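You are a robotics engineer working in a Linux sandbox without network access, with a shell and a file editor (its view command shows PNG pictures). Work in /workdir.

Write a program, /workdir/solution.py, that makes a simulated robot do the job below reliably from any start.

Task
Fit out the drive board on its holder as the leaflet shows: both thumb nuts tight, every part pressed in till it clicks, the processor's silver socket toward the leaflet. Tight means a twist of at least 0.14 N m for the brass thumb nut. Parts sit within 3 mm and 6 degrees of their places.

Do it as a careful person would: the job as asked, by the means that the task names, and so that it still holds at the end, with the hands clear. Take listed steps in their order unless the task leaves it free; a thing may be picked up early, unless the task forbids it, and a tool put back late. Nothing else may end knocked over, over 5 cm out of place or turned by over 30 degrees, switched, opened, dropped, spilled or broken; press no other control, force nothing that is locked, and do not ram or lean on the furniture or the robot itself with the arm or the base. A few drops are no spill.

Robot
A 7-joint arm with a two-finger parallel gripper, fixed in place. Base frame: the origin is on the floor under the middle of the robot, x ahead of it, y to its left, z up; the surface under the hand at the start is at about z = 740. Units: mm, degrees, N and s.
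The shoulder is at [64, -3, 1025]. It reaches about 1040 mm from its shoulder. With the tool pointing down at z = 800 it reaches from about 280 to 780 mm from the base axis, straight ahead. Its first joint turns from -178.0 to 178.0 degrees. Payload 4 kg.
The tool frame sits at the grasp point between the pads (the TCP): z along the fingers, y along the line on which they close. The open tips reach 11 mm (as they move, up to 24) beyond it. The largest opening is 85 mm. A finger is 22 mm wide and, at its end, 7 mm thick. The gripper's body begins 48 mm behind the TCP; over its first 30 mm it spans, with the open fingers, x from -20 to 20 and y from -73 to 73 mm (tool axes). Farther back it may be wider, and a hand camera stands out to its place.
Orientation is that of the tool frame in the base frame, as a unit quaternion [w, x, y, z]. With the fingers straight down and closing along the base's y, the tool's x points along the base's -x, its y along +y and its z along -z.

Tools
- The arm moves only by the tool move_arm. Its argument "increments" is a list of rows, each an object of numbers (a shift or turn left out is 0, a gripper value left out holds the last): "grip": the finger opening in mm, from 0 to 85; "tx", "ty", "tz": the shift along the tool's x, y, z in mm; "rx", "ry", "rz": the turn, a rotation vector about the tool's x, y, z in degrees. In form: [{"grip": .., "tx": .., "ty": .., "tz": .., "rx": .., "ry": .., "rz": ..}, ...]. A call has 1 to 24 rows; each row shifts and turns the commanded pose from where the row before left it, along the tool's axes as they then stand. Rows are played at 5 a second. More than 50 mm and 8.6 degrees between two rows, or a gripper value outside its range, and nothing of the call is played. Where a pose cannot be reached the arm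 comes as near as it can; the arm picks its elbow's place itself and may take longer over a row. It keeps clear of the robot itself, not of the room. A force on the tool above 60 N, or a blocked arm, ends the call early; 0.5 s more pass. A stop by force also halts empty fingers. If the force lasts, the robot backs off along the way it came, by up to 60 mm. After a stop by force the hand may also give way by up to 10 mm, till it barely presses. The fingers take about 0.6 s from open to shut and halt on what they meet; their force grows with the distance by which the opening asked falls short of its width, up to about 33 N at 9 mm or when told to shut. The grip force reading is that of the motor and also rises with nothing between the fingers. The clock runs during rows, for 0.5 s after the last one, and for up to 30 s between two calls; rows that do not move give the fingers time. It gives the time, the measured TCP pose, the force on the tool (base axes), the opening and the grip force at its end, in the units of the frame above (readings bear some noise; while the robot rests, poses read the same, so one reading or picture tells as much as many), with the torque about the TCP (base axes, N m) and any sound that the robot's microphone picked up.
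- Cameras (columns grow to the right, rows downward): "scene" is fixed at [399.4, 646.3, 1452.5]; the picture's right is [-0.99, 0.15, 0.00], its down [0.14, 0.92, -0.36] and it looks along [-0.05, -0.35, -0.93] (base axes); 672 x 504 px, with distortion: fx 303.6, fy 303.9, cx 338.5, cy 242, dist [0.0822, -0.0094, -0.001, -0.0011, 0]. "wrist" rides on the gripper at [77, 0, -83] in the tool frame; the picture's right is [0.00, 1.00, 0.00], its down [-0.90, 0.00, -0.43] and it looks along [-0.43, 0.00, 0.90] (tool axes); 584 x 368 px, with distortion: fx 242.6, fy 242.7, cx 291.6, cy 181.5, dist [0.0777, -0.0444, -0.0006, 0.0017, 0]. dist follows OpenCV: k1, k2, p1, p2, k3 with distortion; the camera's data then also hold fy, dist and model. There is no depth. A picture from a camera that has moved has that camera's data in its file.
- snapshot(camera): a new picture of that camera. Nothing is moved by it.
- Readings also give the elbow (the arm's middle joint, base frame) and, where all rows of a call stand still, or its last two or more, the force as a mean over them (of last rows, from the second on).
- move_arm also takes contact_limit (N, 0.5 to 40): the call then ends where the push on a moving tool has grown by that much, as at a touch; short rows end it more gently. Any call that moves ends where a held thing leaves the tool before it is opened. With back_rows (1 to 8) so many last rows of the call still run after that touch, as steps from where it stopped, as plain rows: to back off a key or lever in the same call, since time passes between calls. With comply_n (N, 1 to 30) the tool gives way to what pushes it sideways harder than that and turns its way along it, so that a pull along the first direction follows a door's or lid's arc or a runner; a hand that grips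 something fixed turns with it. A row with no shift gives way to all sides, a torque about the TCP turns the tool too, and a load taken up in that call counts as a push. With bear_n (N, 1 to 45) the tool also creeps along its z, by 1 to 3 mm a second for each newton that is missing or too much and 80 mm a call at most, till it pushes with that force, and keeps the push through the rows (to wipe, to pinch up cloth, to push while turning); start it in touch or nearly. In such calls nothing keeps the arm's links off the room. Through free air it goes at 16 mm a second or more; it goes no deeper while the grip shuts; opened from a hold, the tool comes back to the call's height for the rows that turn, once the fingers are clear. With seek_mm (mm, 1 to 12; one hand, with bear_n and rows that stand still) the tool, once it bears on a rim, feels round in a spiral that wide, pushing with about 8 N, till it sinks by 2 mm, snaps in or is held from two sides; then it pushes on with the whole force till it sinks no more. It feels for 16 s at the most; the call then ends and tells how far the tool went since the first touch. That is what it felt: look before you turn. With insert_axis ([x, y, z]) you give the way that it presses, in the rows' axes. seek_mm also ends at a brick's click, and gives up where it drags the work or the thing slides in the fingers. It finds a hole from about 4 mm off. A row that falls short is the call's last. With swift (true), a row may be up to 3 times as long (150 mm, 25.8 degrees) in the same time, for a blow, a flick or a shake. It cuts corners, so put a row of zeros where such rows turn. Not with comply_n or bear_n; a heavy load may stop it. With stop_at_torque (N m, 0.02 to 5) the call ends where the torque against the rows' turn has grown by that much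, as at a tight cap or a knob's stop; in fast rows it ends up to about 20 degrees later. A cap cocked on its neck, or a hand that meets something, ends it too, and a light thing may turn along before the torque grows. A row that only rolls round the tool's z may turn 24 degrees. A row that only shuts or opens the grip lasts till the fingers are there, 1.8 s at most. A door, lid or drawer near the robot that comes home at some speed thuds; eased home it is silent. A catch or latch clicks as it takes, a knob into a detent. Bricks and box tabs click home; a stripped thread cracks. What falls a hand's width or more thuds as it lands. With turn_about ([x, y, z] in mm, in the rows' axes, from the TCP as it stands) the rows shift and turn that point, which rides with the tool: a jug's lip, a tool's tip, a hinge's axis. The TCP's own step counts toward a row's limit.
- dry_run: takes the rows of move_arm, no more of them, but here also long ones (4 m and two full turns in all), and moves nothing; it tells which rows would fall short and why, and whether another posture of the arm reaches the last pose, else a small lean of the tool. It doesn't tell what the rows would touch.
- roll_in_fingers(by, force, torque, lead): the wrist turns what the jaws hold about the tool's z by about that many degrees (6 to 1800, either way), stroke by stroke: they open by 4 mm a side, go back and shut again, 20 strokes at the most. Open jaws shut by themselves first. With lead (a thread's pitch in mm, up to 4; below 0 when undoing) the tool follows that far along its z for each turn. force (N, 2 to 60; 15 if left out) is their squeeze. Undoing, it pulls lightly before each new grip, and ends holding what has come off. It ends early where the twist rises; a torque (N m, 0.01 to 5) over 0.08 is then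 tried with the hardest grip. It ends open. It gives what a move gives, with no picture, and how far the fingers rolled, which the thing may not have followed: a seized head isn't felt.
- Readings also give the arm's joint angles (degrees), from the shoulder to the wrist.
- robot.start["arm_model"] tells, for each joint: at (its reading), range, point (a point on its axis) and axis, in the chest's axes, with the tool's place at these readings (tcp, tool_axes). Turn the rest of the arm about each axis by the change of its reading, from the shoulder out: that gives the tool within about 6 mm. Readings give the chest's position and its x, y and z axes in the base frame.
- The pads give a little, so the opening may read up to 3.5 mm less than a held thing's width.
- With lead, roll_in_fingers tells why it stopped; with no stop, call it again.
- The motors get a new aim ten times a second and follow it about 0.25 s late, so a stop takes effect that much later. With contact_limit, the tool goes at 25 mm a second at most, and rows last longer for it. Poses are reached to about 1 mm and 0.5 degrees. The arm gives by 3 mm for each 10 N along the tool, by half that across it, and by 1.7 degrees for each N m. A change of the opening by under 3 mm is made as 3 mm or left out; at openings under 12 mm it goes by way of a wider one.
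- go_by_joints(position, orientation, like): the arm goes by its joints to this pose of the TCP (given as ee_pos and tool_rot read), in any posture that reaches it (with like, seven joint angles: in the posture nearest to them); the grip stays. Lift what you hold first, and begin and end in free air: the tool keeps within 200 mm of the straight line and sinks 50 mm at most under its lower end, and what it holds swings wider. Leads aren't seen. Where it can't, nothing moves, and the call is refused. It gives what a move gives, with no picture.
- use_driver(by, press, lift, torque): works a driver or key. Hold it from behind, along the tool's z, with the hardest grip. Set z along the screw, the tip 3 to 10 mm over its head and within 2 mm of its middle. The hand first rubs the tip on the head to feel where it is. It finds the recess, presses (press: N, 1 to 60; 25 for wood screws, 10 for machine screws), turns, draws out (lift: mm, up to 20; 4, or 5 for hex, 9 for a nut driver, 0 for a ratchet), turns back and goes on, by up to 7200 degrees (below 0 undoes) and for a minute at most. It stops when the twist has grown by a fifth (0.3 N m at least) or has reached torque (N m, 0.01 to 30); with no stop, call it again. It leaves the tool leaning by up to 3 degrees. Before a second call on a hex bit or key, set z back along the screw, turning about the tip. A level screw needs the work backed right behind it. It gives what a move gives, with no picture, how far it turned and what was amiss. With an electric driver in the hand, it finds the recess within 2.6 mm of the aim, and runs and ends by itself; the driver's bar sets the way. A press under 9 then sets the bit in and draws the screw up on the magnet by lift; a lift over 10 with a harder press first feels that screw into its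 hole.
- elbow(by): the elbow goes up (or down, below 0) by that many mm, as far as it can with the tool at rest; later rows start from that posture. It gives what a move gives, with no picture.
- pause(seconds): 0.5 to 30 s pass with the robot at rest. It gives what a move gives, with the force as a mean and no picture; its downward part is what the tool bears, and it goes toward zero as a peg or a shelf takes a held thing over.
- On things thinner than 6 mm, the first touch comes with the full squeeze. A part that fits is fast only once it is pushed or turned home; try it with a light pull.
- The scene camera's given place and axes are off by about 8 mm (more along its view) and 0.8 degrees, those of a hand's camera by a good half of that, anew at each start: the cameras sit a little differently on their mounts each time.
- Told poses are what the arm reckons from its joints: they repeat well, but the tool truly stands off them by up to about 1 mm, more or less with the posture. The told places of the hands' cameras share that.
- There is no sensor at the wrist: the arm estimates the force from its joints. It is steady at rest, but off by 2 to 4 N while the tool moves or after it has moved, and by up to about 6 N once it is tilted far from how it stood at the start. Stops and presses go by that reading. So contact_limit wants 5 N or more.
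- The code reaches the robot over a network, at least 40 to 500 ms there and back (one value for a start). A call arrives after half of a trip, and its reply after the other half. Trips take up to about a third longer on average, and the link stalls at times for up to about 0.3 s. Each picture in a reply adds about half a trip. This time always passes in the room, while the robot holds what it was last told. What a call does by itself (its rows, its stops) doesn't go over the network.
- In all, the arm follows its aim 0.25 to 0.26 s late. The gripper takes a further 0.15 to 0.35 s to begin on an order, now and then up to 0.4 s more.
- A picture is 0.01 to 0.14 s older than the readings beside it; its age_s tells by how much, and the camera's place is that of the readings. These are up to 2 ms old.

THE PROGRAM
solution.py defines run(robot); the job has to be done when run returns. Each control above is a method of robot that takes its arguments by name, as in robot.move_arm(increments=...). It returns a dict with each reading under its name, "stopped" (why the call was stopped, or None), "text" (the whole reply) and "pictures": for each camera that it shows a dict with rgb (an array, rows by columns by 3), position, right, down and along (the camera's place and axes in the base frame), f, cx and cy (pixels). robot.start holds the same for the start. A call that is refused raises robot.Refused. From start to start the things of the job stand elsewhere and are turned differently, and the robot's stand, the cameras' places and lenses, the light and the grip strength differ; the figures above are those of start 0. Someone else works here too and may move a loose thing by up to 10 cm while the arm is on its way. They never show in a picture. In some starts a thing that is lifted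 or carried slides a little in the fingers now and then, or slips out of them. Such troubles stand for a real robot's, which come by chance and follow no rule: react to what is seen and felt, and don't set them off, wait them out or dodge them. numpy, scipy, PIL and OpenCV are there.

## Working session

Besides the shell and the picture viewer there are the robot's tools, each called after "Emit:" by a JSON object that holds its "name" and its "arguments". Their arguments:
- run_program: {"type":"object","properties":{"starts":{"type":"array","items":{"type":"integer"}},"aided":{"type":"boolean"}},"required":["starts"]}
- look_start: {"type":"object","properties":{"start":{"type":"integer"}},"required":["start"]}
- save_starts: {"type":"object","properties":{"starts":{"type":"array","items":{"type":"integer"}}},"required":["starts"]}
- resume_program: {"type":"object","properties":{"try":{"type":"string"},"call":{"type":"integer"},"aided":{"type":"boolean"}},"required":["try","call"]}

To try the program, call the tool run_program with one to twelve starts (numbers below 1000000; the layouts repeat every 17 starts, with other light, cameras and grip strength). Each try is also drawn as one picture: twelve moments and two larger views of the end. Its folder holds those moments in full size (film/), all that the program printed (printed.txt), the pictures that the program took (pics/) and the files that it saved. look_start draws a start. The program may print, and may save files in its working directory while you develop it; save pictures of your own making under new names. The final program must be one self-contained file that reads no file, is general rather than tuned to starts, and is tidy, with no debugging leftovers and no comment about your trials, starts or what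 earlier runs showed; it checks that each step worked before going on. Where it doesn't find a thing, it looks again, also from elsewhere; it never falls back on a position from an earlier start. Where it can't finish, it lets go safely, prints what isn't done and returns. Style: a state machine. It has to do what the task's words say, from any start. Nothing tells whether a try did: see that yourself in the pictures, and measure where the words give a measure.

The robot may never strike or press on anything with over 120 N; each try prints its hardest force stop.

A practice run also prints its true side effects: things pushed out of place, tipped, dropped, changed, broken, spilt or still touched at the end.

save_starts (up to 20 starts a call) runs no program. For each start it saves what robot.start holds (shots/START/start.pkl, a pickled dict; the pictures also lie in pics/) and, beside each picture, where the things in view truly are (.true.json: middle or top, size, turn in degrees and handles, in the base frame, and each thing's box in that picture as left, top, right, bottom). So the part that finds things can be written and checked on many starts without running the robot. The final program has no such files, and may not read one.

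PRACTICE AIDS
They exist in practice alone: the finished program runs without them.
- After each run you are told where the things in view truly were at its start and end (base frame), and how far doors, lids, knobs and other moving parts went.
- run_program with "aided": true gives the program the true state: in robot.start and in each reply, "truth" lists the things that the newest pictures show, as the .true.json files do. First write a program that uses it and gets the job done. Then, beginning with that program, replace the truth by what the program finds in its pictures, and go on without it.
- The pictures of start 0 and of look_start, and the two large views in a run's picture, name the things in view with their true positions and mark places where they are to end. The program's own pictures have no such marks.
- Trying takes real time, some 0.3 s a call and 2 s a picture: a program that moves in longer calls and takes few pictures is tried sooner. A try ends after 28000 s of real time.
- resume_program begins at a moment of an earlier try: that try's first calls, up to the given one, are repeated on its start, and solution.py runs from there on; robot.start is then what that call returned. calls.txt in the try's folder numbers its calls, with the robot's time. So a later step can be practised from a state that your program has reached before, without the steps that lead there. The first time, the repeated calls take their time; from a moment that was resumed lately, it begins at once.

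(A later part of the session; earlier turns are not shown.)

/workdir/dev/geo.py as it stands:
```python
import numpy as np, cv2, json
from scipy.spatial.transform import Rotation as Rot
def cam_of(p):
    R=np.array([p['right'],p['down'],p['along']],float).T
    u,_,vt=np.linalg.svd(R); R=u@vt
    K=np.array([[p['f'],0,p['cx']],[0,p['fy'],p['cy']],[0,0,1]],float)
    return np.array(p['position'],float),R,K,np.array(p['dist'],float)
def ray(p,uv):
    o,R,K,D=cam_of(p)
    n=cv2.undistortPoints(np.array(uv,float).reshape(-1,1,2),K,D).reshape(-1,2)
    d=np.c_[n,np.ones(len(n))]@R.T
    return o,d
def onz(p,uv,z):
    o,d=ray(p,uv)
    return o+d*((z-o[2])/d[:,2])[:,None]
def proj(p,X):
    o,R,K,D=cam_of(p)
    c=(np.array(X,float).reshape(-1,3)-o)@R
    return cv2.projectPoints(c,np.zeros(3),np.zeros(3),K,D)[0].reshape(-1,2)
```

```bash
cd /workdir; cat > dev/explib.py <<'EOF'
import numpy as np, cv2, json, pickle, os
from scipy.spatial.transform import Rotation as Rot
def rot_of(q): return Rot.from_quat([q[1],q[2],q[3],q[0]]).as_matrix()
def Rz(a): return Rot.from_euler('z',a,degrees=True).as_matrix()
def Ry(a): return Rot.from_euler('y',a,degrees=True).as_matrix()
def Rx(a): return Rot.from_euler('x',a,degrees=True).as_matrix()
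DOWN=np.diag([-1.,1,-1])
CAM=np.array([77.,0,-83])
class Arm:
    def __init__(s,robot):
        s.r=robot; s.last=robot.start; s.p=np.array(robot.start['ee_pos'],float); s.R=rot_of(robot.start['tool_rot']); s.n=0
    def pose(s): return np.array(s.last['ee_pos'],float), rot_of(s.last['tool_rot'])
    def rows(s,p0,R0,p,R,step=45,ang=8):
        rv=Rot.from_matrix(R0.T@R).as_rotvec(degrees=True)
        n=max(1,int(np.ceil(max(np.linalg.norm(p-p0)/step,np.linalg.norm(rv)/ang))))
        out=[]; Rc=R0.copy(); dR=Rot.from_rotvec(rv/n,degrees=True).as_matrix()
        for i in range(n):
            t=Rc.T@((p-p0)/n)
            out.append(dict(tx=t[0],ty=t[1],tz=t[2],rx=rv[0]/n,ry=rv[1]/n,rz=rv[2]/n)); Rc=Rc@dR
        return [{k:float(v) for k,v in r.items()} for r in out]
    def go(s,p,R=None,grip=None,step=45,ang=8,say=True,**kw):
        p0,R0=s.pose(); p=np.array(p,float); R=R0 if R is None else R
        rows=s.rows(p0,R0,p,R,step,ang)
        if grip is not None: rows[0]['grip']=grip
        for i in range(0,len(rows),24):
            s.last=s.r.move_arm(increments=rows[i:i+24],**kw)
            if s.last['stopped']: break
        p1,R1=s.pose()
        if say: print('go',p.round(1),'err',(p1-p).round(2),Rot.from_matrix(R1@R.T).as_rotvec(degrees=True).round(2),'F',s.last['force'],'w',s.last['gripper_width'],'st',s.last['stopped'],'t',s.last['t'],list(s.last.get('pictures',{})))
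        return s.last
    def grip(s,w):
        s.last=s.r.move_arm(increments=[dict(grip=w)]); print('grip',w,s.last['gripper_width'],s.last['grip_force']); return s.last
    def snap(s,name,cam='wrist'):
        r=s.r.snapshot(camera=cam)
        p=dict(r['pictures'][cam]); p['ee_pos']=s.last['ee_pos']; p['tool_rot']=s.last['tool_rot']; p['w']=s.last['gripper_width']; p['truth']=r.get('truth')
        pickle.dump(p,open(name+'.pkl','wb'))
        cv2.imwrite(name+'.png',p['rgb'][:,:,::-1])
        return p
EOF
cat > dev/e1.py <<'EOF'
def run(robot):
    a=Arm(robot)
    print(os.getcwd(), os.path.exists('/workdir/dev/geo.py'))
    print(robot.start.get('truth'))
    r=a.go([500,195,1000],DOWN)
    print(r['text'])
    r=robot.snapshot(camera='wrist'); print(r['text'], r.keys())
    a.snap('top0')
    a.grip(0)
    a.snap('top1')
    R=Ry(-55)@DOWN
    n=np.array([-np.cos(np.radians(25)),0,np.sin(np.radians(25))]); up=np.array([n[2],0,-n[0]])
    base=np.array([800,195,740.])
    c=base+up*150+n*300
    a.go(c-R@CAM,R); a.snap('leaf_all')
    k=0
    for h in (250,165,90):
        for y in ((140,0,-140) if k%2==0 else (-140,0,140)):
            c=base+up*h+n*165+[0,y,0]
            a.go(c-R@CAM,R); a.snap(f'leaf_{h}_{y}')
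        k+=1
    a.go([500,195,1000],DOWN)
EOF
cat dev/explib.py dev/e1.py > solution.py
```

```text
(no output)
```

Emit:
{"name": "run_program", "arguments": {"starts": [0], "aided": true}}

```text
start 0: the program ran to its end; ended at 31 s after 26 calls; force stops 0; side effects: none; picture: runs/003_start0/film.png
truly, at the start (base frame, mm): green drive board middle [566.0, 505.0, 754.0], turned -119.0 degrees; brass thumb nut middle [700.0, 376.0, 747.0], turned 135.0 degrees; brass thumb nut middle [422.0, 102.0, 747.0], turned -146.0 degrees; blue processor module middle [446.0, 322.0, 747.0], turned -7.0 degrees; red motor driver middle [600.0, -82.0, 747.0], turned 89.0 degrees; purple motor driver middle [343.0, 4.0, 747.0], turned 10.0 degrees; white motor driver middle [767.0, -50.0, 747.0], turned 148.0 degrees; orange relay middle [435.0, 178.0, 748.0], turned 92.0 degrees; round buzzer middle [645.0, 256.0, 749.0], turned 141.0 degrees; yellow fuse middle [604.0, 44.0, 742.0], turned 67.0 degrees; green terminal block middle [579.0, 333.0, 746.0], turned -114.0 degrees; green terminal block middle [521.0, 21.0, 746.0], turned 51.0 degrees; grey speed knob middle [639.0, -82.0, 748.0], turned 28.0 degrees
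truly, at the end (base frame, mm): green drive board middle [566.0, 505.0, 754.0], turned -119.0 degrees; brass thumb nut middle [700.0, 376.0, 747.0], turned 135.0 degrees; brass thumb nut middle [422.0, 102.0, 747.0], turned -146.0 degrees; blue processor module middle [446.0, 322.0, 747.0], turned -7.0 degrees; red motor driver middle [600.0, -82.0, 747.0], turned 89.0 degrees; purple motor driver middle [343.0, 4.0, 747.0], turned 10.0 degrees; white motor driver middle [767.0, -50.0, 747.0], turned 148.0 degrees; orange relay middle [435.0, 178.0, 748.0], turned 92.0 degrees; round buzzer middle [645.0, 256.0, 749.0], turned 141.0 degrees; yellow fuse middle [604.0, 44.0, 742.0], turned 67.0 degrees; green terminal block middle [579.0, 333.0, 746.0], turned -114.0 degrees; green terminal block middle [521.0, 21.0, 746.0], turned 51.0 degrees; grey speed knob middle [639.0, -82.0, 748.0], turned 28.0 degrees; grey fuse stand middle [690.0, 120.0, 744.0], turned -90.0 degrees; small gripper middle [515.0, -155.0, 801.0], turned -90.0 degrees; board leaflet middle [871.0, 194.0, 873.0], turned -87.0 degrees
.0, 256.0, 749.0], 'size': [17.0, 17.0, 18.0], 'yaw': 141.0, 'tilt': 0, 'foot_top_z': [740.0, 758.0]}, {'name': 'yellow fuse', 'centre': [604.0, 44.0, 742.0], 'size': [5.0, 19.0, 19.0], 'yaw': 67.0, 'tilt': 90, 'foot_top_z': [740.0, 745.0]}, {'name': 'green terminal block', 'centre': [579.0, 333.0, 746.0], 'size': [21.0, 12.0, 22.0], 'yaw': -114.0, 'tilt': 90, 'foot_top_z': [740.0, 752.0]}, {'name': 'green terminal block', 'centre': [521.0, 21.0, 746.0], 'size': [21.0, 12.0, 22.0], 'yaw': 51.0, 'tilt': 90, 'foot_top_z': [740.0, 752.0]}, {'name': 'grey speed knob', 'centre': [639.0, -82.0, 748.0], 'size': [19.0, 19.0, 16.0], 'yaw': 28.0, 'tilt': 0, 'foot_top_z': [740.0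, 756.0]}]
go [ 500.  195. 1000.] err [-0.1  0.1  0.2] [0.11 0.23 0.11] F [1.7, 1.6, 0.2] w 85.2 st None t 1.9 []
t: 1.9
ee_pos: [499.9, 195.1, 1000.2]
tool_rot: [-0.002, -0.001, 1.0, 0.001]
force: [1.7, 1.6, 0.2]
torque: [-0.25, 0.24, 0.07]
gripper_width: 85.2
grip_force: 0.0
joint angles: [27.7, 25.6, 6.3, 82.0, -3.0, 72.8, 159.0]
elbow: [224.0, 80.0, 1404.0]
joints allow a turn about the tool's z of: [360.0, -20.0]
chest position: [-0.0, -0.1, 1024.9]
chest axes: [[1.0, -0.0001, 0.0], [0.0001, 1.0, -0.0001], [0.0, 0.0001, 1.0]]
taken dict_keys(['stopped', 'text', 'taken', 'truth', 'pictures'])
grip 0 0.0 26.8
go [ 703.7  195.  1018.2] err [-0.16  0.   -0.1 ] [ 0.   -0.03  0.  ] F [1.5, 1.3, 2.4] w 0.0 st None t 7.6 []
go [ 868.3  335.  1051.8] err [-0.67 -0.4   0.22] [-0.15 -0.03 -0.21] F [1.2, 1.2, 2.9] w 0.0 st None t 10.1 []
go [ 868.3  195.  1051.8] err [ 0.93  1.2  -0.38] [-0.1  -0.13 -0.05] F [1.7, 0.9, 2.9] w 0.0 st None t 12.9 []
go [ 868.3   55.  1051.8] err [ 0.33 -1.1  -0.68] [0.41 0.23 0.21] F [2.3, 0.9, 3.5] w 0.0 st None t 15.1 []
go [832.3  55.  974.7] err [-0.55  0.5   0.06] [-0.06 -0.18  0.36] F [2.6, -1.0, 2.0] w 0.0 st None t 16.9 []
go [832.3 195.  974.7] err [ 1.35  0.2  -0.74] [-0.4  -0.03 -0.47] F [2.2, -1.9, 4.5] w 0.0 st None t 19.0 []
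go [832.3 335.  974.7] err [ 0.25 -1.1   1.16] [ 0.06  0.23 -0.36] F [3.2, 1.6, 3.9] w 0.0 st None t 21.0 []
go [800.6 335.  906.8] err [-0.25 -0.6  -0.77] [ 0.15 -0.03  0.46] F [1.3, 0.5, 3.7] w 0.0 st None t 23.6 []
go [800.6 195.  906.8] err [0.05 1.8  0.43] [ 0.05 -0.03  0.15] F [3.3, -0.4, 2.8] w 0.0 st None t 25.6 []
go [800.6  55.  906.8] err [-0.15  0.4   0.03] [ 0.2  -0.03  0.11] F [2.0, 1.7, 3.6] w 0.0 st None t 27.6 []
go [ 500.  195. 1000.] err [ 1.  -0.8 -0.4] [-0.46 -0.34 -0.23] F [2.8, 1.1, 0.5] w 0.0 st None t 30.8 []
```

```bash
cd /workdir/runs/003_start0; ls . pics film; head -c 300 printed.txt; cat calls.txt | head; python3 -c "
import cv2,numpy as np
ims=[cv2.imread(f'leaf_{h}_{y}.png')[::-1,::-1] for h in (250,165,90) for y in (140,0,-140)]
cv2.imwrite('/workdir/dev/a.png',np.vstack([np.hstack(ims[i:i+3]) for i in (0,3,6)]))
ims=[cv2.imread(f'{n}.png')[::-1,::-1] for n in ('top0','top1','leaf_all')]
cv2.imwrite('/workdir/dev/b.png',np.hstack(ims))
"
```

```text
.:
calls.txt
film
film.png
leaf_165_-140.pkl
leaf_165_-140.png
leaf_165_0.pkl
leaf_165_0.png
leaf_165_140.pkl
leaf_165_140.png
leaf_250_-140.pkl
leaf_250_-140.png
leaf_250_0.pkl
leaf_250_0.png
leaf_250_140.pkl
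leaf_250_140.png
leaf_90_-140.pkl
leaf_90_-140.png
leaf_90_0.pkl
leaf_90_0.png
leaf_90_140.pkl
leaf_90_140.png
leaf_all.pkl
leaf_all.png
pics
printed.txt
solution.py
top0.pkl
top0.png
top1.pkl
top1.png

film:
00_0s.png
01_8s.png
02_8s.png
03_13s.png
04_13s.png
05_19s.png
06_19s.png
07_26s.png
08_26s.png
09_31s.png
10_31s.png
11_31s.png

pics:
000_scene.json
000_scene.png
000_wrist.json
000_wrist.png
002_wrist.json
002_wrist.png
003_wrist.json
003_wrist.png
005_wrist.json
005_wrist.png
008_wrist.json
008_wrist.png
010_wrist.json
010_wrist.png
013_wrist.json
013_wrist.png
015_wrist.json
015_wrist.png
017_wrist.json
017_wrist.png
020_wrist.json
020_wrist.png
022_wrist.json
022_wrist.png
024_wrist.json
024_wrist.png
027_wrist.json
027_wrist.png
029_wrist.json
029_wrist.png
/workdir/runs/003_start0 True
[{'name': 'green drive board', 'centre': [566.0, 505.0, 754.0], 'size': [170.0, 120.0, 28.0], 'yaw': -119.0, 'tilt': 0, 'foot_top_z': [740.0, 768.0]}, {'name': 'brass thumb nut', 'centre': [700.0, 376.0, 747.0], 'size': [21.0, 21.0, 14.0], 'yaw': 135.0, 'tilt': 0, 'foot1 1.9 s move_arm
2 2.2 s snapshot
3 2.7 s snapshot
4 4.6 s move_arm
5 5.0 s snapshot
6 7.6 s move_arm
7 7.9 s snapshot
8 10.1 s move_arm
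9 10.4 s snapshot
10 12.9 s move_arm
```

View /workdir/dev/a.png

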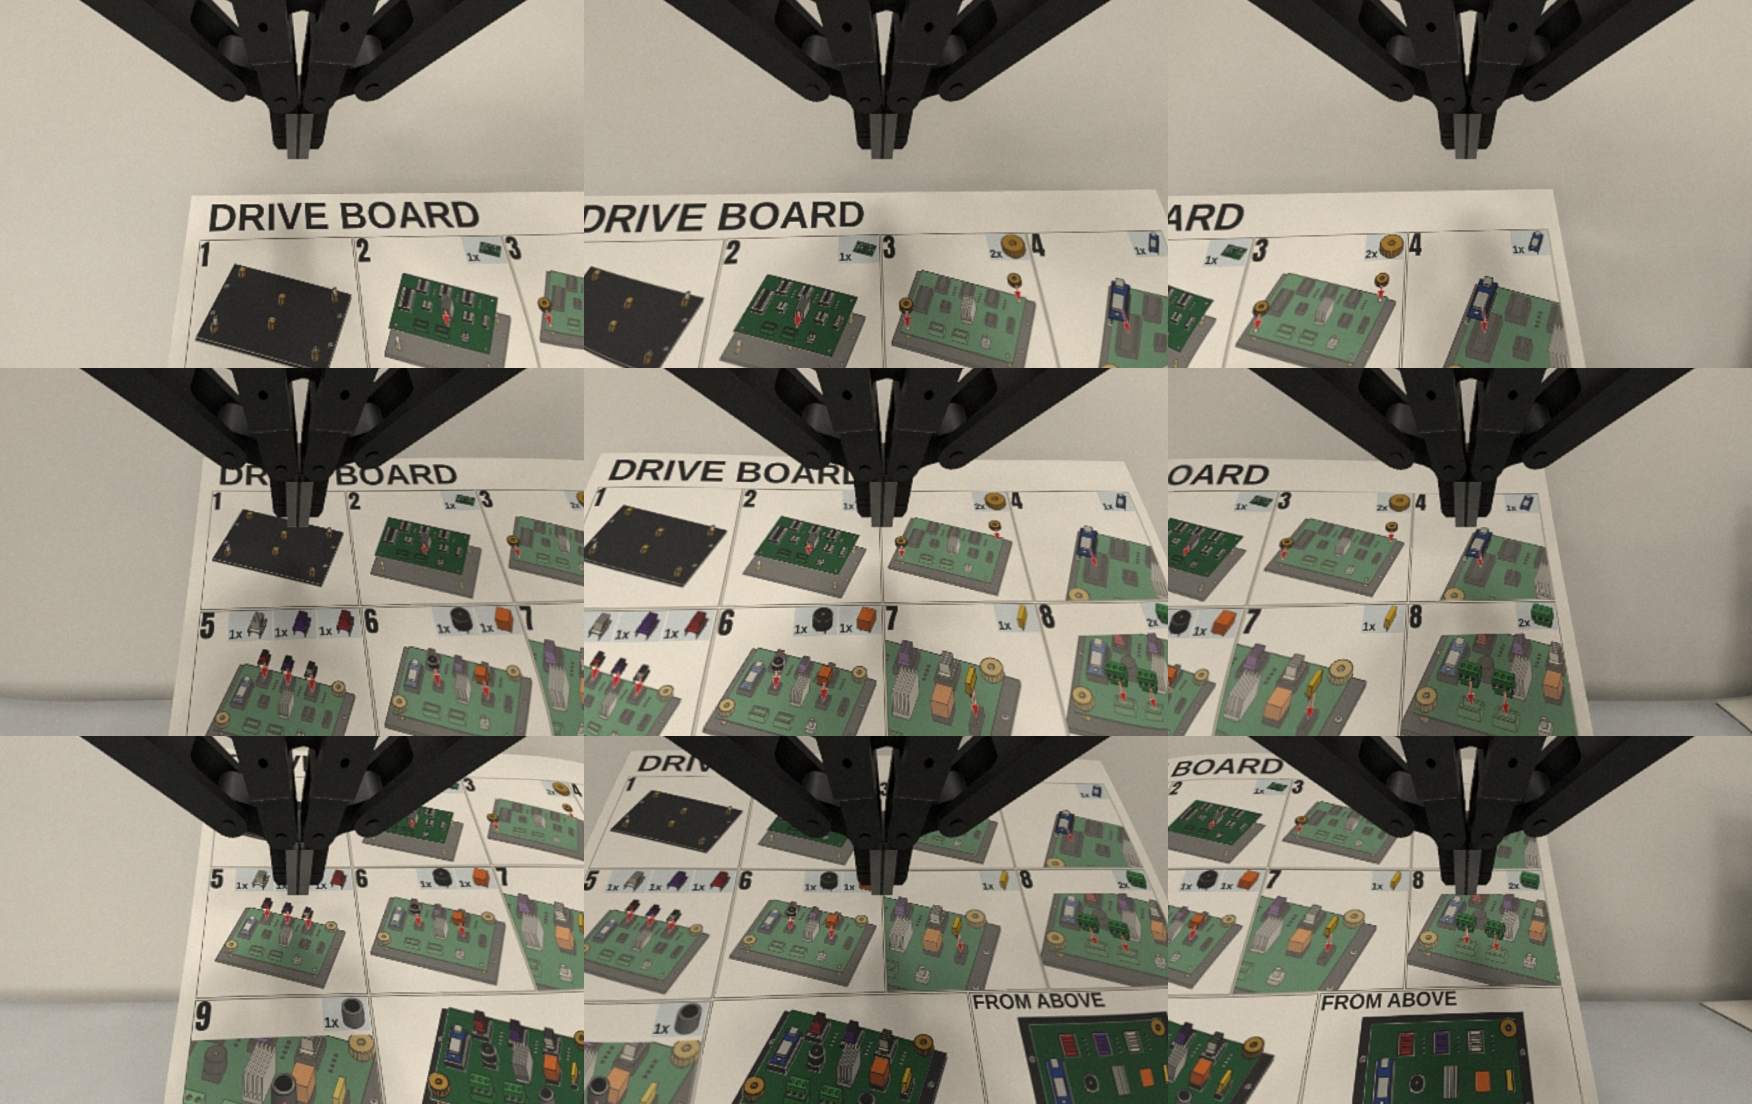

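View /workdir/dev/b.png

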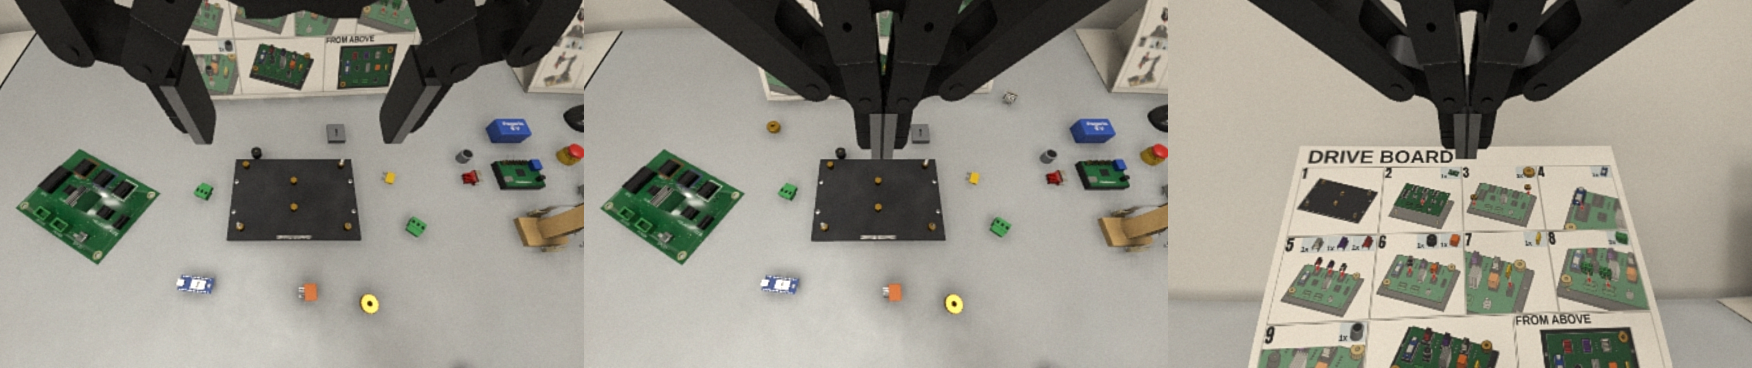

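```bash
cd /workdir; cat > dev/e2.py <<'EOF'
def look(a,name,P,yaw,tilt,dist,off=-17):
    R=Rz(yaw)@Ry(-tilt)@DOWN
    t=np.radians(25.5+off)
    d=R@np.array([-np.sin(t),0,np.cos(t)])
    p=np.array(P,float)-d*dist-R@CAM
    a.go(p,R); return a.snap(name)
def run(robot):
    a=Arm(robot)
    T=robot.start['truth']
    a.go([500,195,1000],DOWN)
    n=np.array([-np.cos(np.radians(25)),0,np.sin(np.radians(25))]); up=np.array([n[2],0,-n[0]])
    base=np.array([809,195,740.])
    for h,y,t in ((60,150,35),(60,0,35),(60,-130,35),(150,-150,50),(150,-50,50),(150,50,50),(150,150,50),(230,150,50),(230,50,50),(230,-50,50),(230,-150,50)):
        look(a,f'leaf_{h}_{y}',base+up*h+[-y*0.05,y,0],0,t,135)
    a.go([550,300,950],DOWN)
    for k,yaw in enumerate((30,120,210,120,30,-60)):
        P=[566,505,745]
        if k in (3,4): 
            a.go(a.pose()[0],Rz(yaw)@DOWN); continue
        look(a,f'board_{k}a',P,yaw,0,190)
        for dx,dy in ((-45,-25),(45,-25),(45,25),(-45,25)):
            q=np.array(P)+Rz(-119)@[dx,dy,0]
            look(a,f'board_{k}_{dx}_{dy}',q,yaw,0,140)
    a.go([550,300,950],DOWN)
    for k,yaw in enumerate((0,90,-90)):
        P=[570,195,745]
        look(a,f'holder_{k}a',P,yaw,0,190)
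        for dx,dy in ((-45,-70),(45,-70),(45,70),(-45,70)):
            look(a,f'holder_{k}_{dx}_{dy}',np.array(P)+[dx,dy,0],yaw,10,140)
        a.go([550,200,950],DOWN)
EOF
cat dev/explib.py dev/e2.py > solution.py
```

```text
(no output)
```

Emit:
{"name": "run_program", "arguments": {"starts": [0], "aided": true}}

```text
start 0: the program ran to its end; ended at 124 s after 100 calls; force stops 0; side effects: none; picture: runs/004_start0/film.png
truly, at the start (base frame, mm): green drive board middle [566.0, 505.0, 754.0], turned -119.0 degrees; brass thumb nut middle [700.0, 376.0, 747.0], turned 135.0 degrees; brass thumb nut middle [422.0, 102.0, 747.0], turned -146.0 degrees; blue processor module middle [446.0, 322.0, 747.0], turned -7.0 degrees; red motor driver middle [600.0, -82.0, 747.0], turned 89.0 degrees; purple motor driver middle [343.0, 4.0, 747.0], turned 10.0 degrees; white motor driver middle [767.0, -50.0, 747.0], turned 148.0 degrees; orange relay middle [435.0, 178.0, 748.0], turned 92.0 degrees; round buzzer middle [645.0, 256.0, 749.0], turned 141.0 degrees; yellow fuse middle [604.0, 44.0, 742.0], turned 67.0 degrees; green terminal block middle [579.0, 333.0, 746.0], turned -114.0 degrees; green terminal block middle [521.0, 21.0, 746.0], turned 51.0 degrees; grey speed knob middle [639.0, -82.0, 748.0], turned 28.0 degrees
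truly, at the end (base frame, mm): green drive board middle [566.0, 505.0, 754.0], turned -119.0 degrees; brass thumb nut middle [700.0, 376.0, 747.0], turned 135.0 degrees; brass thumb nut middle [422.0, 102.0, 747.0], turned -146.0 degrees; blue processor module middle [446.0, 322.0, 747.0], turned -7.0 degrees; red motor driver middle [600.0, -82.0, 747.0], turned 89.0 degrees; purple motor driver middle [343.0, 4.0, 747.0], turned 10.0 degrees; white motor driver middle [767.0, -50.0, 747.0], turned 148.0 degrees; orange relay middle [435.0, 178.0, 748.0], turned 92.0 degrees; round buzzer middle [645.0, 256.0, 749.0], turned 141.0 degrees; yellow fuse middle [604.0, 44.0, 742.0], turned 67.0 degrees; green terminal block middle [579.0, 333.0, 746.0], turned -114.0 degrees; green terminal block middle [521.0, 21.0, 746.0], turned 51.0 degrees; grey speed knob middle [639.0, -82.0, 748.0], turned 28.0 degrees; grey fuse stand middle [690.0, 120.0, 744.0], turned -90.0 degrees; board leaflet middle [901.0, 188.0, 873.0], turned -90.0 degrees; small gripper middle [515.0, -155.0, 801.0], turned -90.0 degrees
 1.1, -0.9] w 85.2 st None t 74.5 []
go [550.5 429.  800.5] err [-0.37 -0.5   0.24] [ 0.08 -0.31  0.16] F [1.3, 0.5, 0.3] w 85.2 st None t 77.0 []
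go [594.2 404.8 800.5] err [ 0.1  -0.46 -0.56] [-0.07  0.57 -0.26] F [0.8, 2.6, -1.7] w 85.2 st None t 78.7 []
go [637.8 483.5 800.5] err [-12.14 -20.47  -0.56] [-0.02 -0.26  0.16] F [3.8, -0.8, 0.2] w 85.2 st None t 81.3 []
go [550. 300. 950.] err [-0.1 -0.6  1.3] [ 0.11 -0.23  0.  ] F [3.7, 0.1, -1.1] w 85.2 st None t 84.5 []
go [618.9 195.  849.9] err [-0.72  0.2  -0.71] [ 0.11  0.11 -0.11] F [2.4, -0.8, 0.9] w 85.2 st None t 86.1 []
go [570.8 125.  809.4] err [-0.42  0.4   0.7 ] [-0.25 -0.33  0.21] F [2.8, 1.6, -1.5] w 85.2 st None t 87.9 []
go [660.8 125.  809.4] err [-0.12 -0.4  -1.4 ] [-0.33  0.6  -0.14] F [4.3, 0.9, 0.9] w 85.2 st None t 89.8 []
go [660.8 265.  809.4] err [ 1.38 -1.2   1.6 ] [ 0.36 -0.21 -0.2 ] F [2.9, 0.7, 0.3] w 85.2 st None t 92.5 []
go [570.8 265.  809.4] err [-0.42  1.3  -0.2 ] [-0.13 -0.1   0.22] F [0.7, -0.5, -0.5] w 85.2 st None t 95.2 []
go [550. 200. 950.] err [-0.1 -0.7  0.8] [ 0.23 -0.11  0.11] F [4.1, -1.5, -0.7] w 85.2 st None t 97.4 []
go [570.  243.9 849.9] err [ -4.6  -11.72  23.19] [  0.     0.16 -22.43] F [1.8, 0.3, -1.2] w 85.2 st None t 100.5 []
go [525.  170.8 809.4] err [39.6  59.78 63.  ] [ -9.79   2.04 -22.36] F [2.3, -0.2, -0.8] w 85.2 st None t 102.0 []
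go [615.  170.8 809.4] err [-50.4   59.98  62.7 ] [ -9.79   2.04 -22.36] F [2.3, -0.2, -0.7] w 85.2 st None t 103.5 []
go [615.  310.8 809.4] err [-50.4  -80.02  62.8 ] [ -9.79   2.04 -22.36] F [2.3, -0.2, -0.7] w 85.2 st None t 105.0 []
go [525.  310.8 809.4] err [ 38.6  -78.92  60.5 ] [ -9.79   2.   -21.95] F [2.3, -0.4, 0.7] w 85.2 st None t 106.4 []
go [550. 200. 950.] err [-0.4  0.   0.1] [ 0.11  0.   -0.23] F [3.5, -1.8, 0.6] w 85.2 st None t 109.5 []
go [570.  146.1 849.9] err [-0.4  -0.48  0.39] [-0.    0.32 -0.16] F [2.5, -1.2, -2.8] w 85.2 st None t 112.7 []
go [525.   79.2 809.4] err [ 0.9   0.02 -0.1 ] [ 0.26 -0.46  0.28] F [2.9, -1.4, 2.7] w 85.2 st None t 114.3 []
go [615.   79.2 809.4] err [-0.3   0.12 -0.5 ] [-0.31  0.26  0.14] F [0.8, 0.5, 0.6] w 85.2 st None t 116.1 []
go [615.  219.2 809.4] err [ 0.3   0.32 -0.1 ] [-0.06  0.17  0.07] F [3.6, -0.2, -0.4] w 85.2 st None t 118.1 []
go [525.  219.2 809.4] err [ 0.5  -1.18  0.5 ] [ 0.1  -0.48  0.12] F [1.0, 1.2, -0.7] w 85.2 st None t 120.0 []
go [550. 200. 950.] err [ 0.   0.8 -0.1] [ 0.23  0.11 -0.23] F [1.7, -2.2, 0.8] w 85.2 st None t 123.7 []
```

```bash
cd /workdir/runs/004_start0; grep -n "err" printed.txt | awk '{print}' | sed -n 1,36p | cut -c1-120; cat > /workdir/dev/mont.py <<'EOF'
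import cv2,numpy as np,sys
def mont(ims,cols,out):
    h=max(i.shape[0] for i in ims); w=max(i.shape[1] for i in ims)
    ims=[cv2.copyMakeBorder(np.ascontiguousarray(i),0,h-i.shape[0],0,w-i.shape[1],cv2.BORDER_CONSTANT) for i in ims]
    while len(ims)%cols: ims.append(np.zeros_like(ims[0]))
    cv2.imwrite(out,np.vstack([np.hstack(ims[i:i+cols]) for i in range(0,len(ims),cols)]))
def up(i,k): return cv2.resize(np.ascontiguousarray(i),None,fx=k,fy=k,interpolation=cv2.INTER_CUBIC)
EOF
python3 -c "
import sys; sys.path.insert(0,'/workdir/dev')
from mont import *
ims=[up(cv2.imread(f'leaf_{n}.png')[::-1,::-1][130:368,130:460],2.6) for n in ('60_150','60_0','60_-130','150_150')]
mont(ims,2,'/workdir/dev/a.png')
"
```

```text
1:go [ 500.  195. 1000.] err [-0.1  0.1  0.2] [0.11 0.23 0.11] F [1.7, 1.6, 0.2] w 85.2 st None t 1.9 []
2:go [844.6 345.  868.5] err [ 0.99 -2.1   1.62] [-0.08 -0.17 -0.51] F [1.9, 1.5, 2.0] w 85.2 st None t 5.3 []
3:go [852.1 195.  868.5] err [1.29 2.1  0.32] [-0.03 -0.17  0.11] F [3.7, -0.4, 1.2] w 85.2 st None t 8.1 []
4:go [858.6  65.  868.5] err [ 0.69 -0.8   0.02] [-0.14  0.2   0.44] F [2.2, 0.8, 3.4] w 85.2 st None t 10.2 []
5:go [877.9  45.  952.1] err [-1.06 -0.8  -0.02] [ 0.15 -0.05 -0.06] F [2.4, 0.8, 1.7] w 85.2 st None t 12.0 []
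6:go [872.9 145.  952.1] err [ 0.74 -0.3   0.08] [ 0.1  -0.05 -0.21] F [3.2, -1.2, 2.4] w 85.2 st None t 13.9 []
7:go [867.9 245.  952.1] err [-0.66 -1.1  -1.42] [-0.15 -0.05  0.06] F [1.7, -0.8, 2.1] w 85.2 st None t 16.5 []
8:go [862.9 345.  952.1] err [0.24 1.4  2.08] [-0.15 -0.05  0.06] F [2.0, 0.5, 4.2] w 85.2 st None t 19.1 []
9:go [ 896.7  345.  1024.6] err [ 0.13  0.6  -0.22] [0.36 0.2  0.04] F [1.9, 0.0, 2.9] w 85.2 st None t 21.6 []
10:go [ 901.7  245.  1024.6] err [ 0.13 -0.4  -0.42] [-0.31 -0.05 -0.15] F [1.5, -0.2, 4.0] w 85.2 st None t 24.2 []
11:go [ 906.7  145.  1024.6] err [ 0.03 -0.4  -0.32] [ 0.1  -0.05 -0.21] F [1.6, -0.3, 2.9] w 85.2 st None t 26.3 []
12:go [ 911.7   45.  1024.6] err [0.13 0.3  0.68] [-0.04 -0.05  0.36] F [2.2, 1.0, 3.9] w 85.2 st None t 28.8 []
13:go [550. 300. 950.] err [ 1.3  0.1 -0.2] [ 0.23  0.23 -0.34] F [1.2, 0.3, -1.0] w 85.2 st None t 32.8 []
14:go [608.4 529.5 849.9] err [-13.66 -48.36  20.99] [ 0.06 -0.22 -6.23] F [-0.2, 0.5, 1.4] w 85.2 st None t 36.0 []
15:go [614.7 584.6 800.5] err [ -20.01 -100.63   67.54] [ 0.31 -0.27 -5.65] F [1.3, 0.1, 0.2] w 85.2 st None t 38.1 []
16:go [571.1 505.9 800.5] err [0.22 0.28 0.74] [ 0.06 -0.22 -0.2 ] F [3.4, 0.3, -0.8] w 85.2 st None t 40.0 []
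17:go [614.8 481.7 800.5] err [-2.41 -1.28 -0.96] [ 0.12 -0.44 -0.09] F [2.9, 1.8, -1.8] w 85.2 st None t 43.5 []
18:go [658.4 560.4 800.5] err [-46.04 -80.29  -1.26] [ 0.09 -0.33 -0.2 ] F [2.8, 1.7, -1.8] w 85.2 st None t 45.0 []
19:go [541.5 547.4 849.9] err [ 57.96 -58.36 -41.71] [  0.49  -0.14 -74.97] F [2.9, 0.4, 0.7] w 85.2 st None t 51.9 []
20:go [537.8 605.2 800.5] err [  59.1  -113.24    6.84] [  0.76  -0.16 -73.33] F [3.2, 1.1, -0.9] w 85.2 st None t 53.5 
21:go [494.2 526.5 800.5] err [ 95.24 -33.73   6.14] [  1.39  -0.52 -69.69] F [2.4, -0.4, 0.1] w 85.2 st None t 55.8 []
22:go [537.9 502.3 800.5] err [49.4  -9.78  5.54] [  1.39  -0.52 -67.89] F [1.2, 1.3, -0.3] w 85.2 st None t 57.2 []
23:go [581.5 581.  800.5] err [  4.67 -88.3    5.64] [  1.38  -0.52 -66.87] F [2.5, 2.1, -0.8] w 85.2 st None t 58.6 []
24:go [523.6 480.5 849.9] err [ 61.56  11.56 -44.41] [   2.3     1.28 -156.24] F [1.1, 1.8, -0.7] w 85.2 st None t 60.4 
25:go [517.2 528.3 800.5] err [ 66.91 -35.72   5.54] [   2.33    1.12 -155.21] F [1.1, -1.1, -0.6] w 85.2 st None t 61.8
26:go [473.6 449.6 800.5] err [108.44  42.49   4.84] [   2.44    1.31 -154.29] F [2.8, 1.0, 0.2] w 85.2 st None t 63.2 [
27:go [517.3 425.4 800.5] err [63.11 65.63  5.24] [   2.77    1.23 -153.36] F [1.7, 1.2, 0.2] w 85.2 st None t 64.8 []
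28:go [560.9 504.1 800.5] err [ 19.68 -13.48   5.04] [   2.81    1.08 -153.36] F [1.5, 0.5, 0.2] w 85.2 st None t 66.2 [
29:go [580.6 490.6 805.5] err [-0.8  0.2  0. ] [  2.66  -0.7  -62.86] F [2.4, 0.9, -1.2] w 85.2 st None t 67.7 []
30:go [579.8 490.8 805.5] err [ 0.1 -0.8 -0.3] [-0.22 -0.06 -0.09] F [0.5, 1.2, -0.5] w 85.2 st None t 69.2 []
31:go [590.5 462.6 849.9] err [ 0.04  0.16 -0.01] [ 0.1  -0.06  0.25] F [2.9, -1.1, -0.7] w 85.2 st None t 72.4 []
32:go [594.1 507.7 800.5] err [-1.7  -8.02  7.84] [ 0.36 -0.07  0.1 ] F [1.3, 1.1, -0.9] w 85.2 st None t 74.5 []
33:go [550.5 429.  800.5] err [-0.37 -0.5   0.24] [ 0.08 -0.31  0.16] F [1.3, 0.5, 0.3] w 85.2 st None t 77.0 []
34:go [594.2 404.8 800.5] err [ 0.1  -0.46 -0.56] [-0.07  0.57 -0.26] F [0.8, 2.6, -1.7] w 85.2 st None t 78.7 []
35:go [637.8 483.5 800.5] err [-12.14 -20.47  -0.56] [-0.02 -0.26  0.16] F [3.8, -0.8, 0.2] w 85.2 st None t 81.3 []
36:go [550. 300. 950.] err [-0.1 -0.6  1.3] [ 0.11 -0.23  0.  ] F [3.7, 0.1, -1.1] w 85.2 st None t 84.5 []
```

View /workdir/dev/a.png

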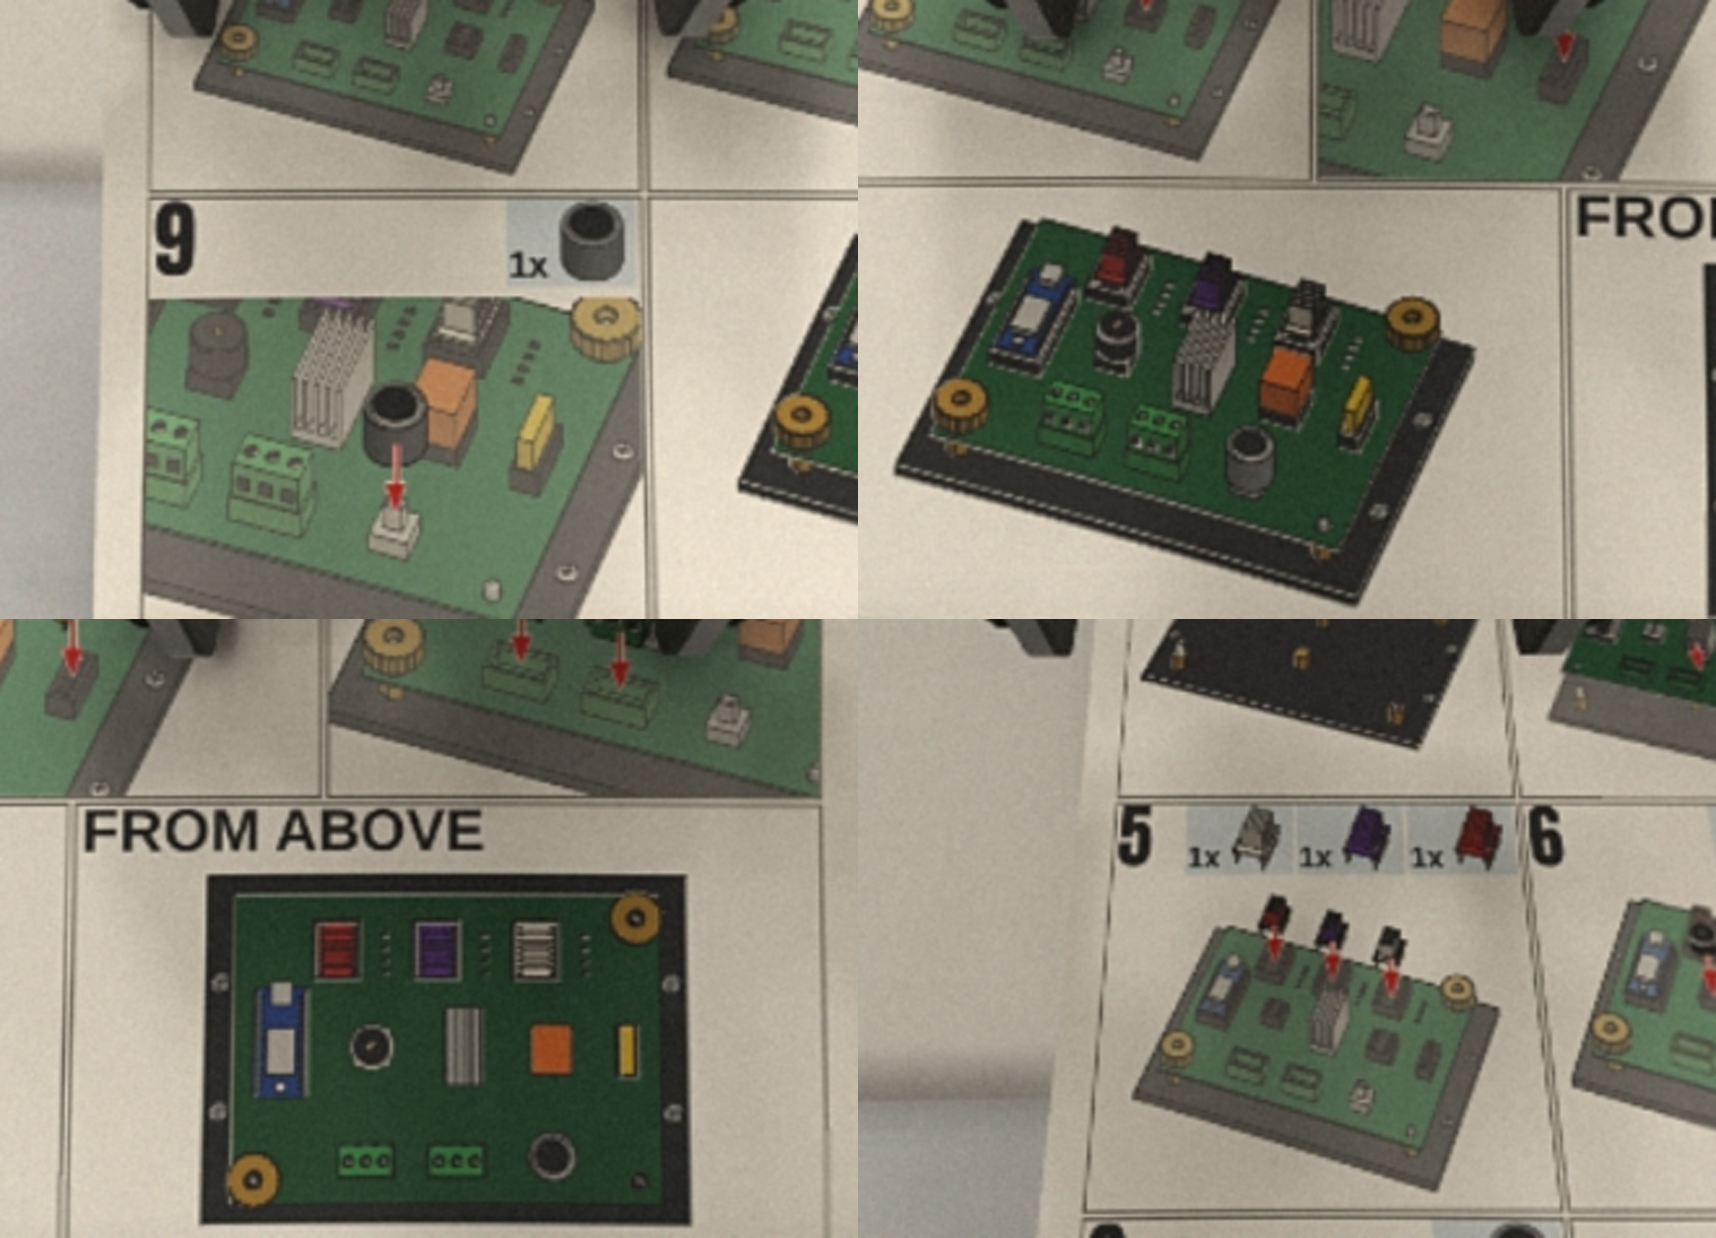

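```bash
cd /workdir/runs/004_start0; python3 -c "
import sys; sys.path.insert(0,'/workdir/dev')
from mont import *
ims=[up(cv2.imread(f'leaf_{n}.png')[::-1,::-1][150:368,170:420],2.6) for n in ('230_150','230_50','230_-50','230_-150','150_50','150_-50','150_-150')]
mont(ims,3,'/workdir/dev/a.png')
import glob
fs=['board_5a','board_5_45_-25','board_5_-45_-25','board_0_45_-25']
ims=[up(cv2.imread(f+'.png')[::-1,::-1][100:368,70:510],2.2) for f in fs]
mont(ims,2,'/workdir/dev/b.png')
"
```

```text
(no output)
```

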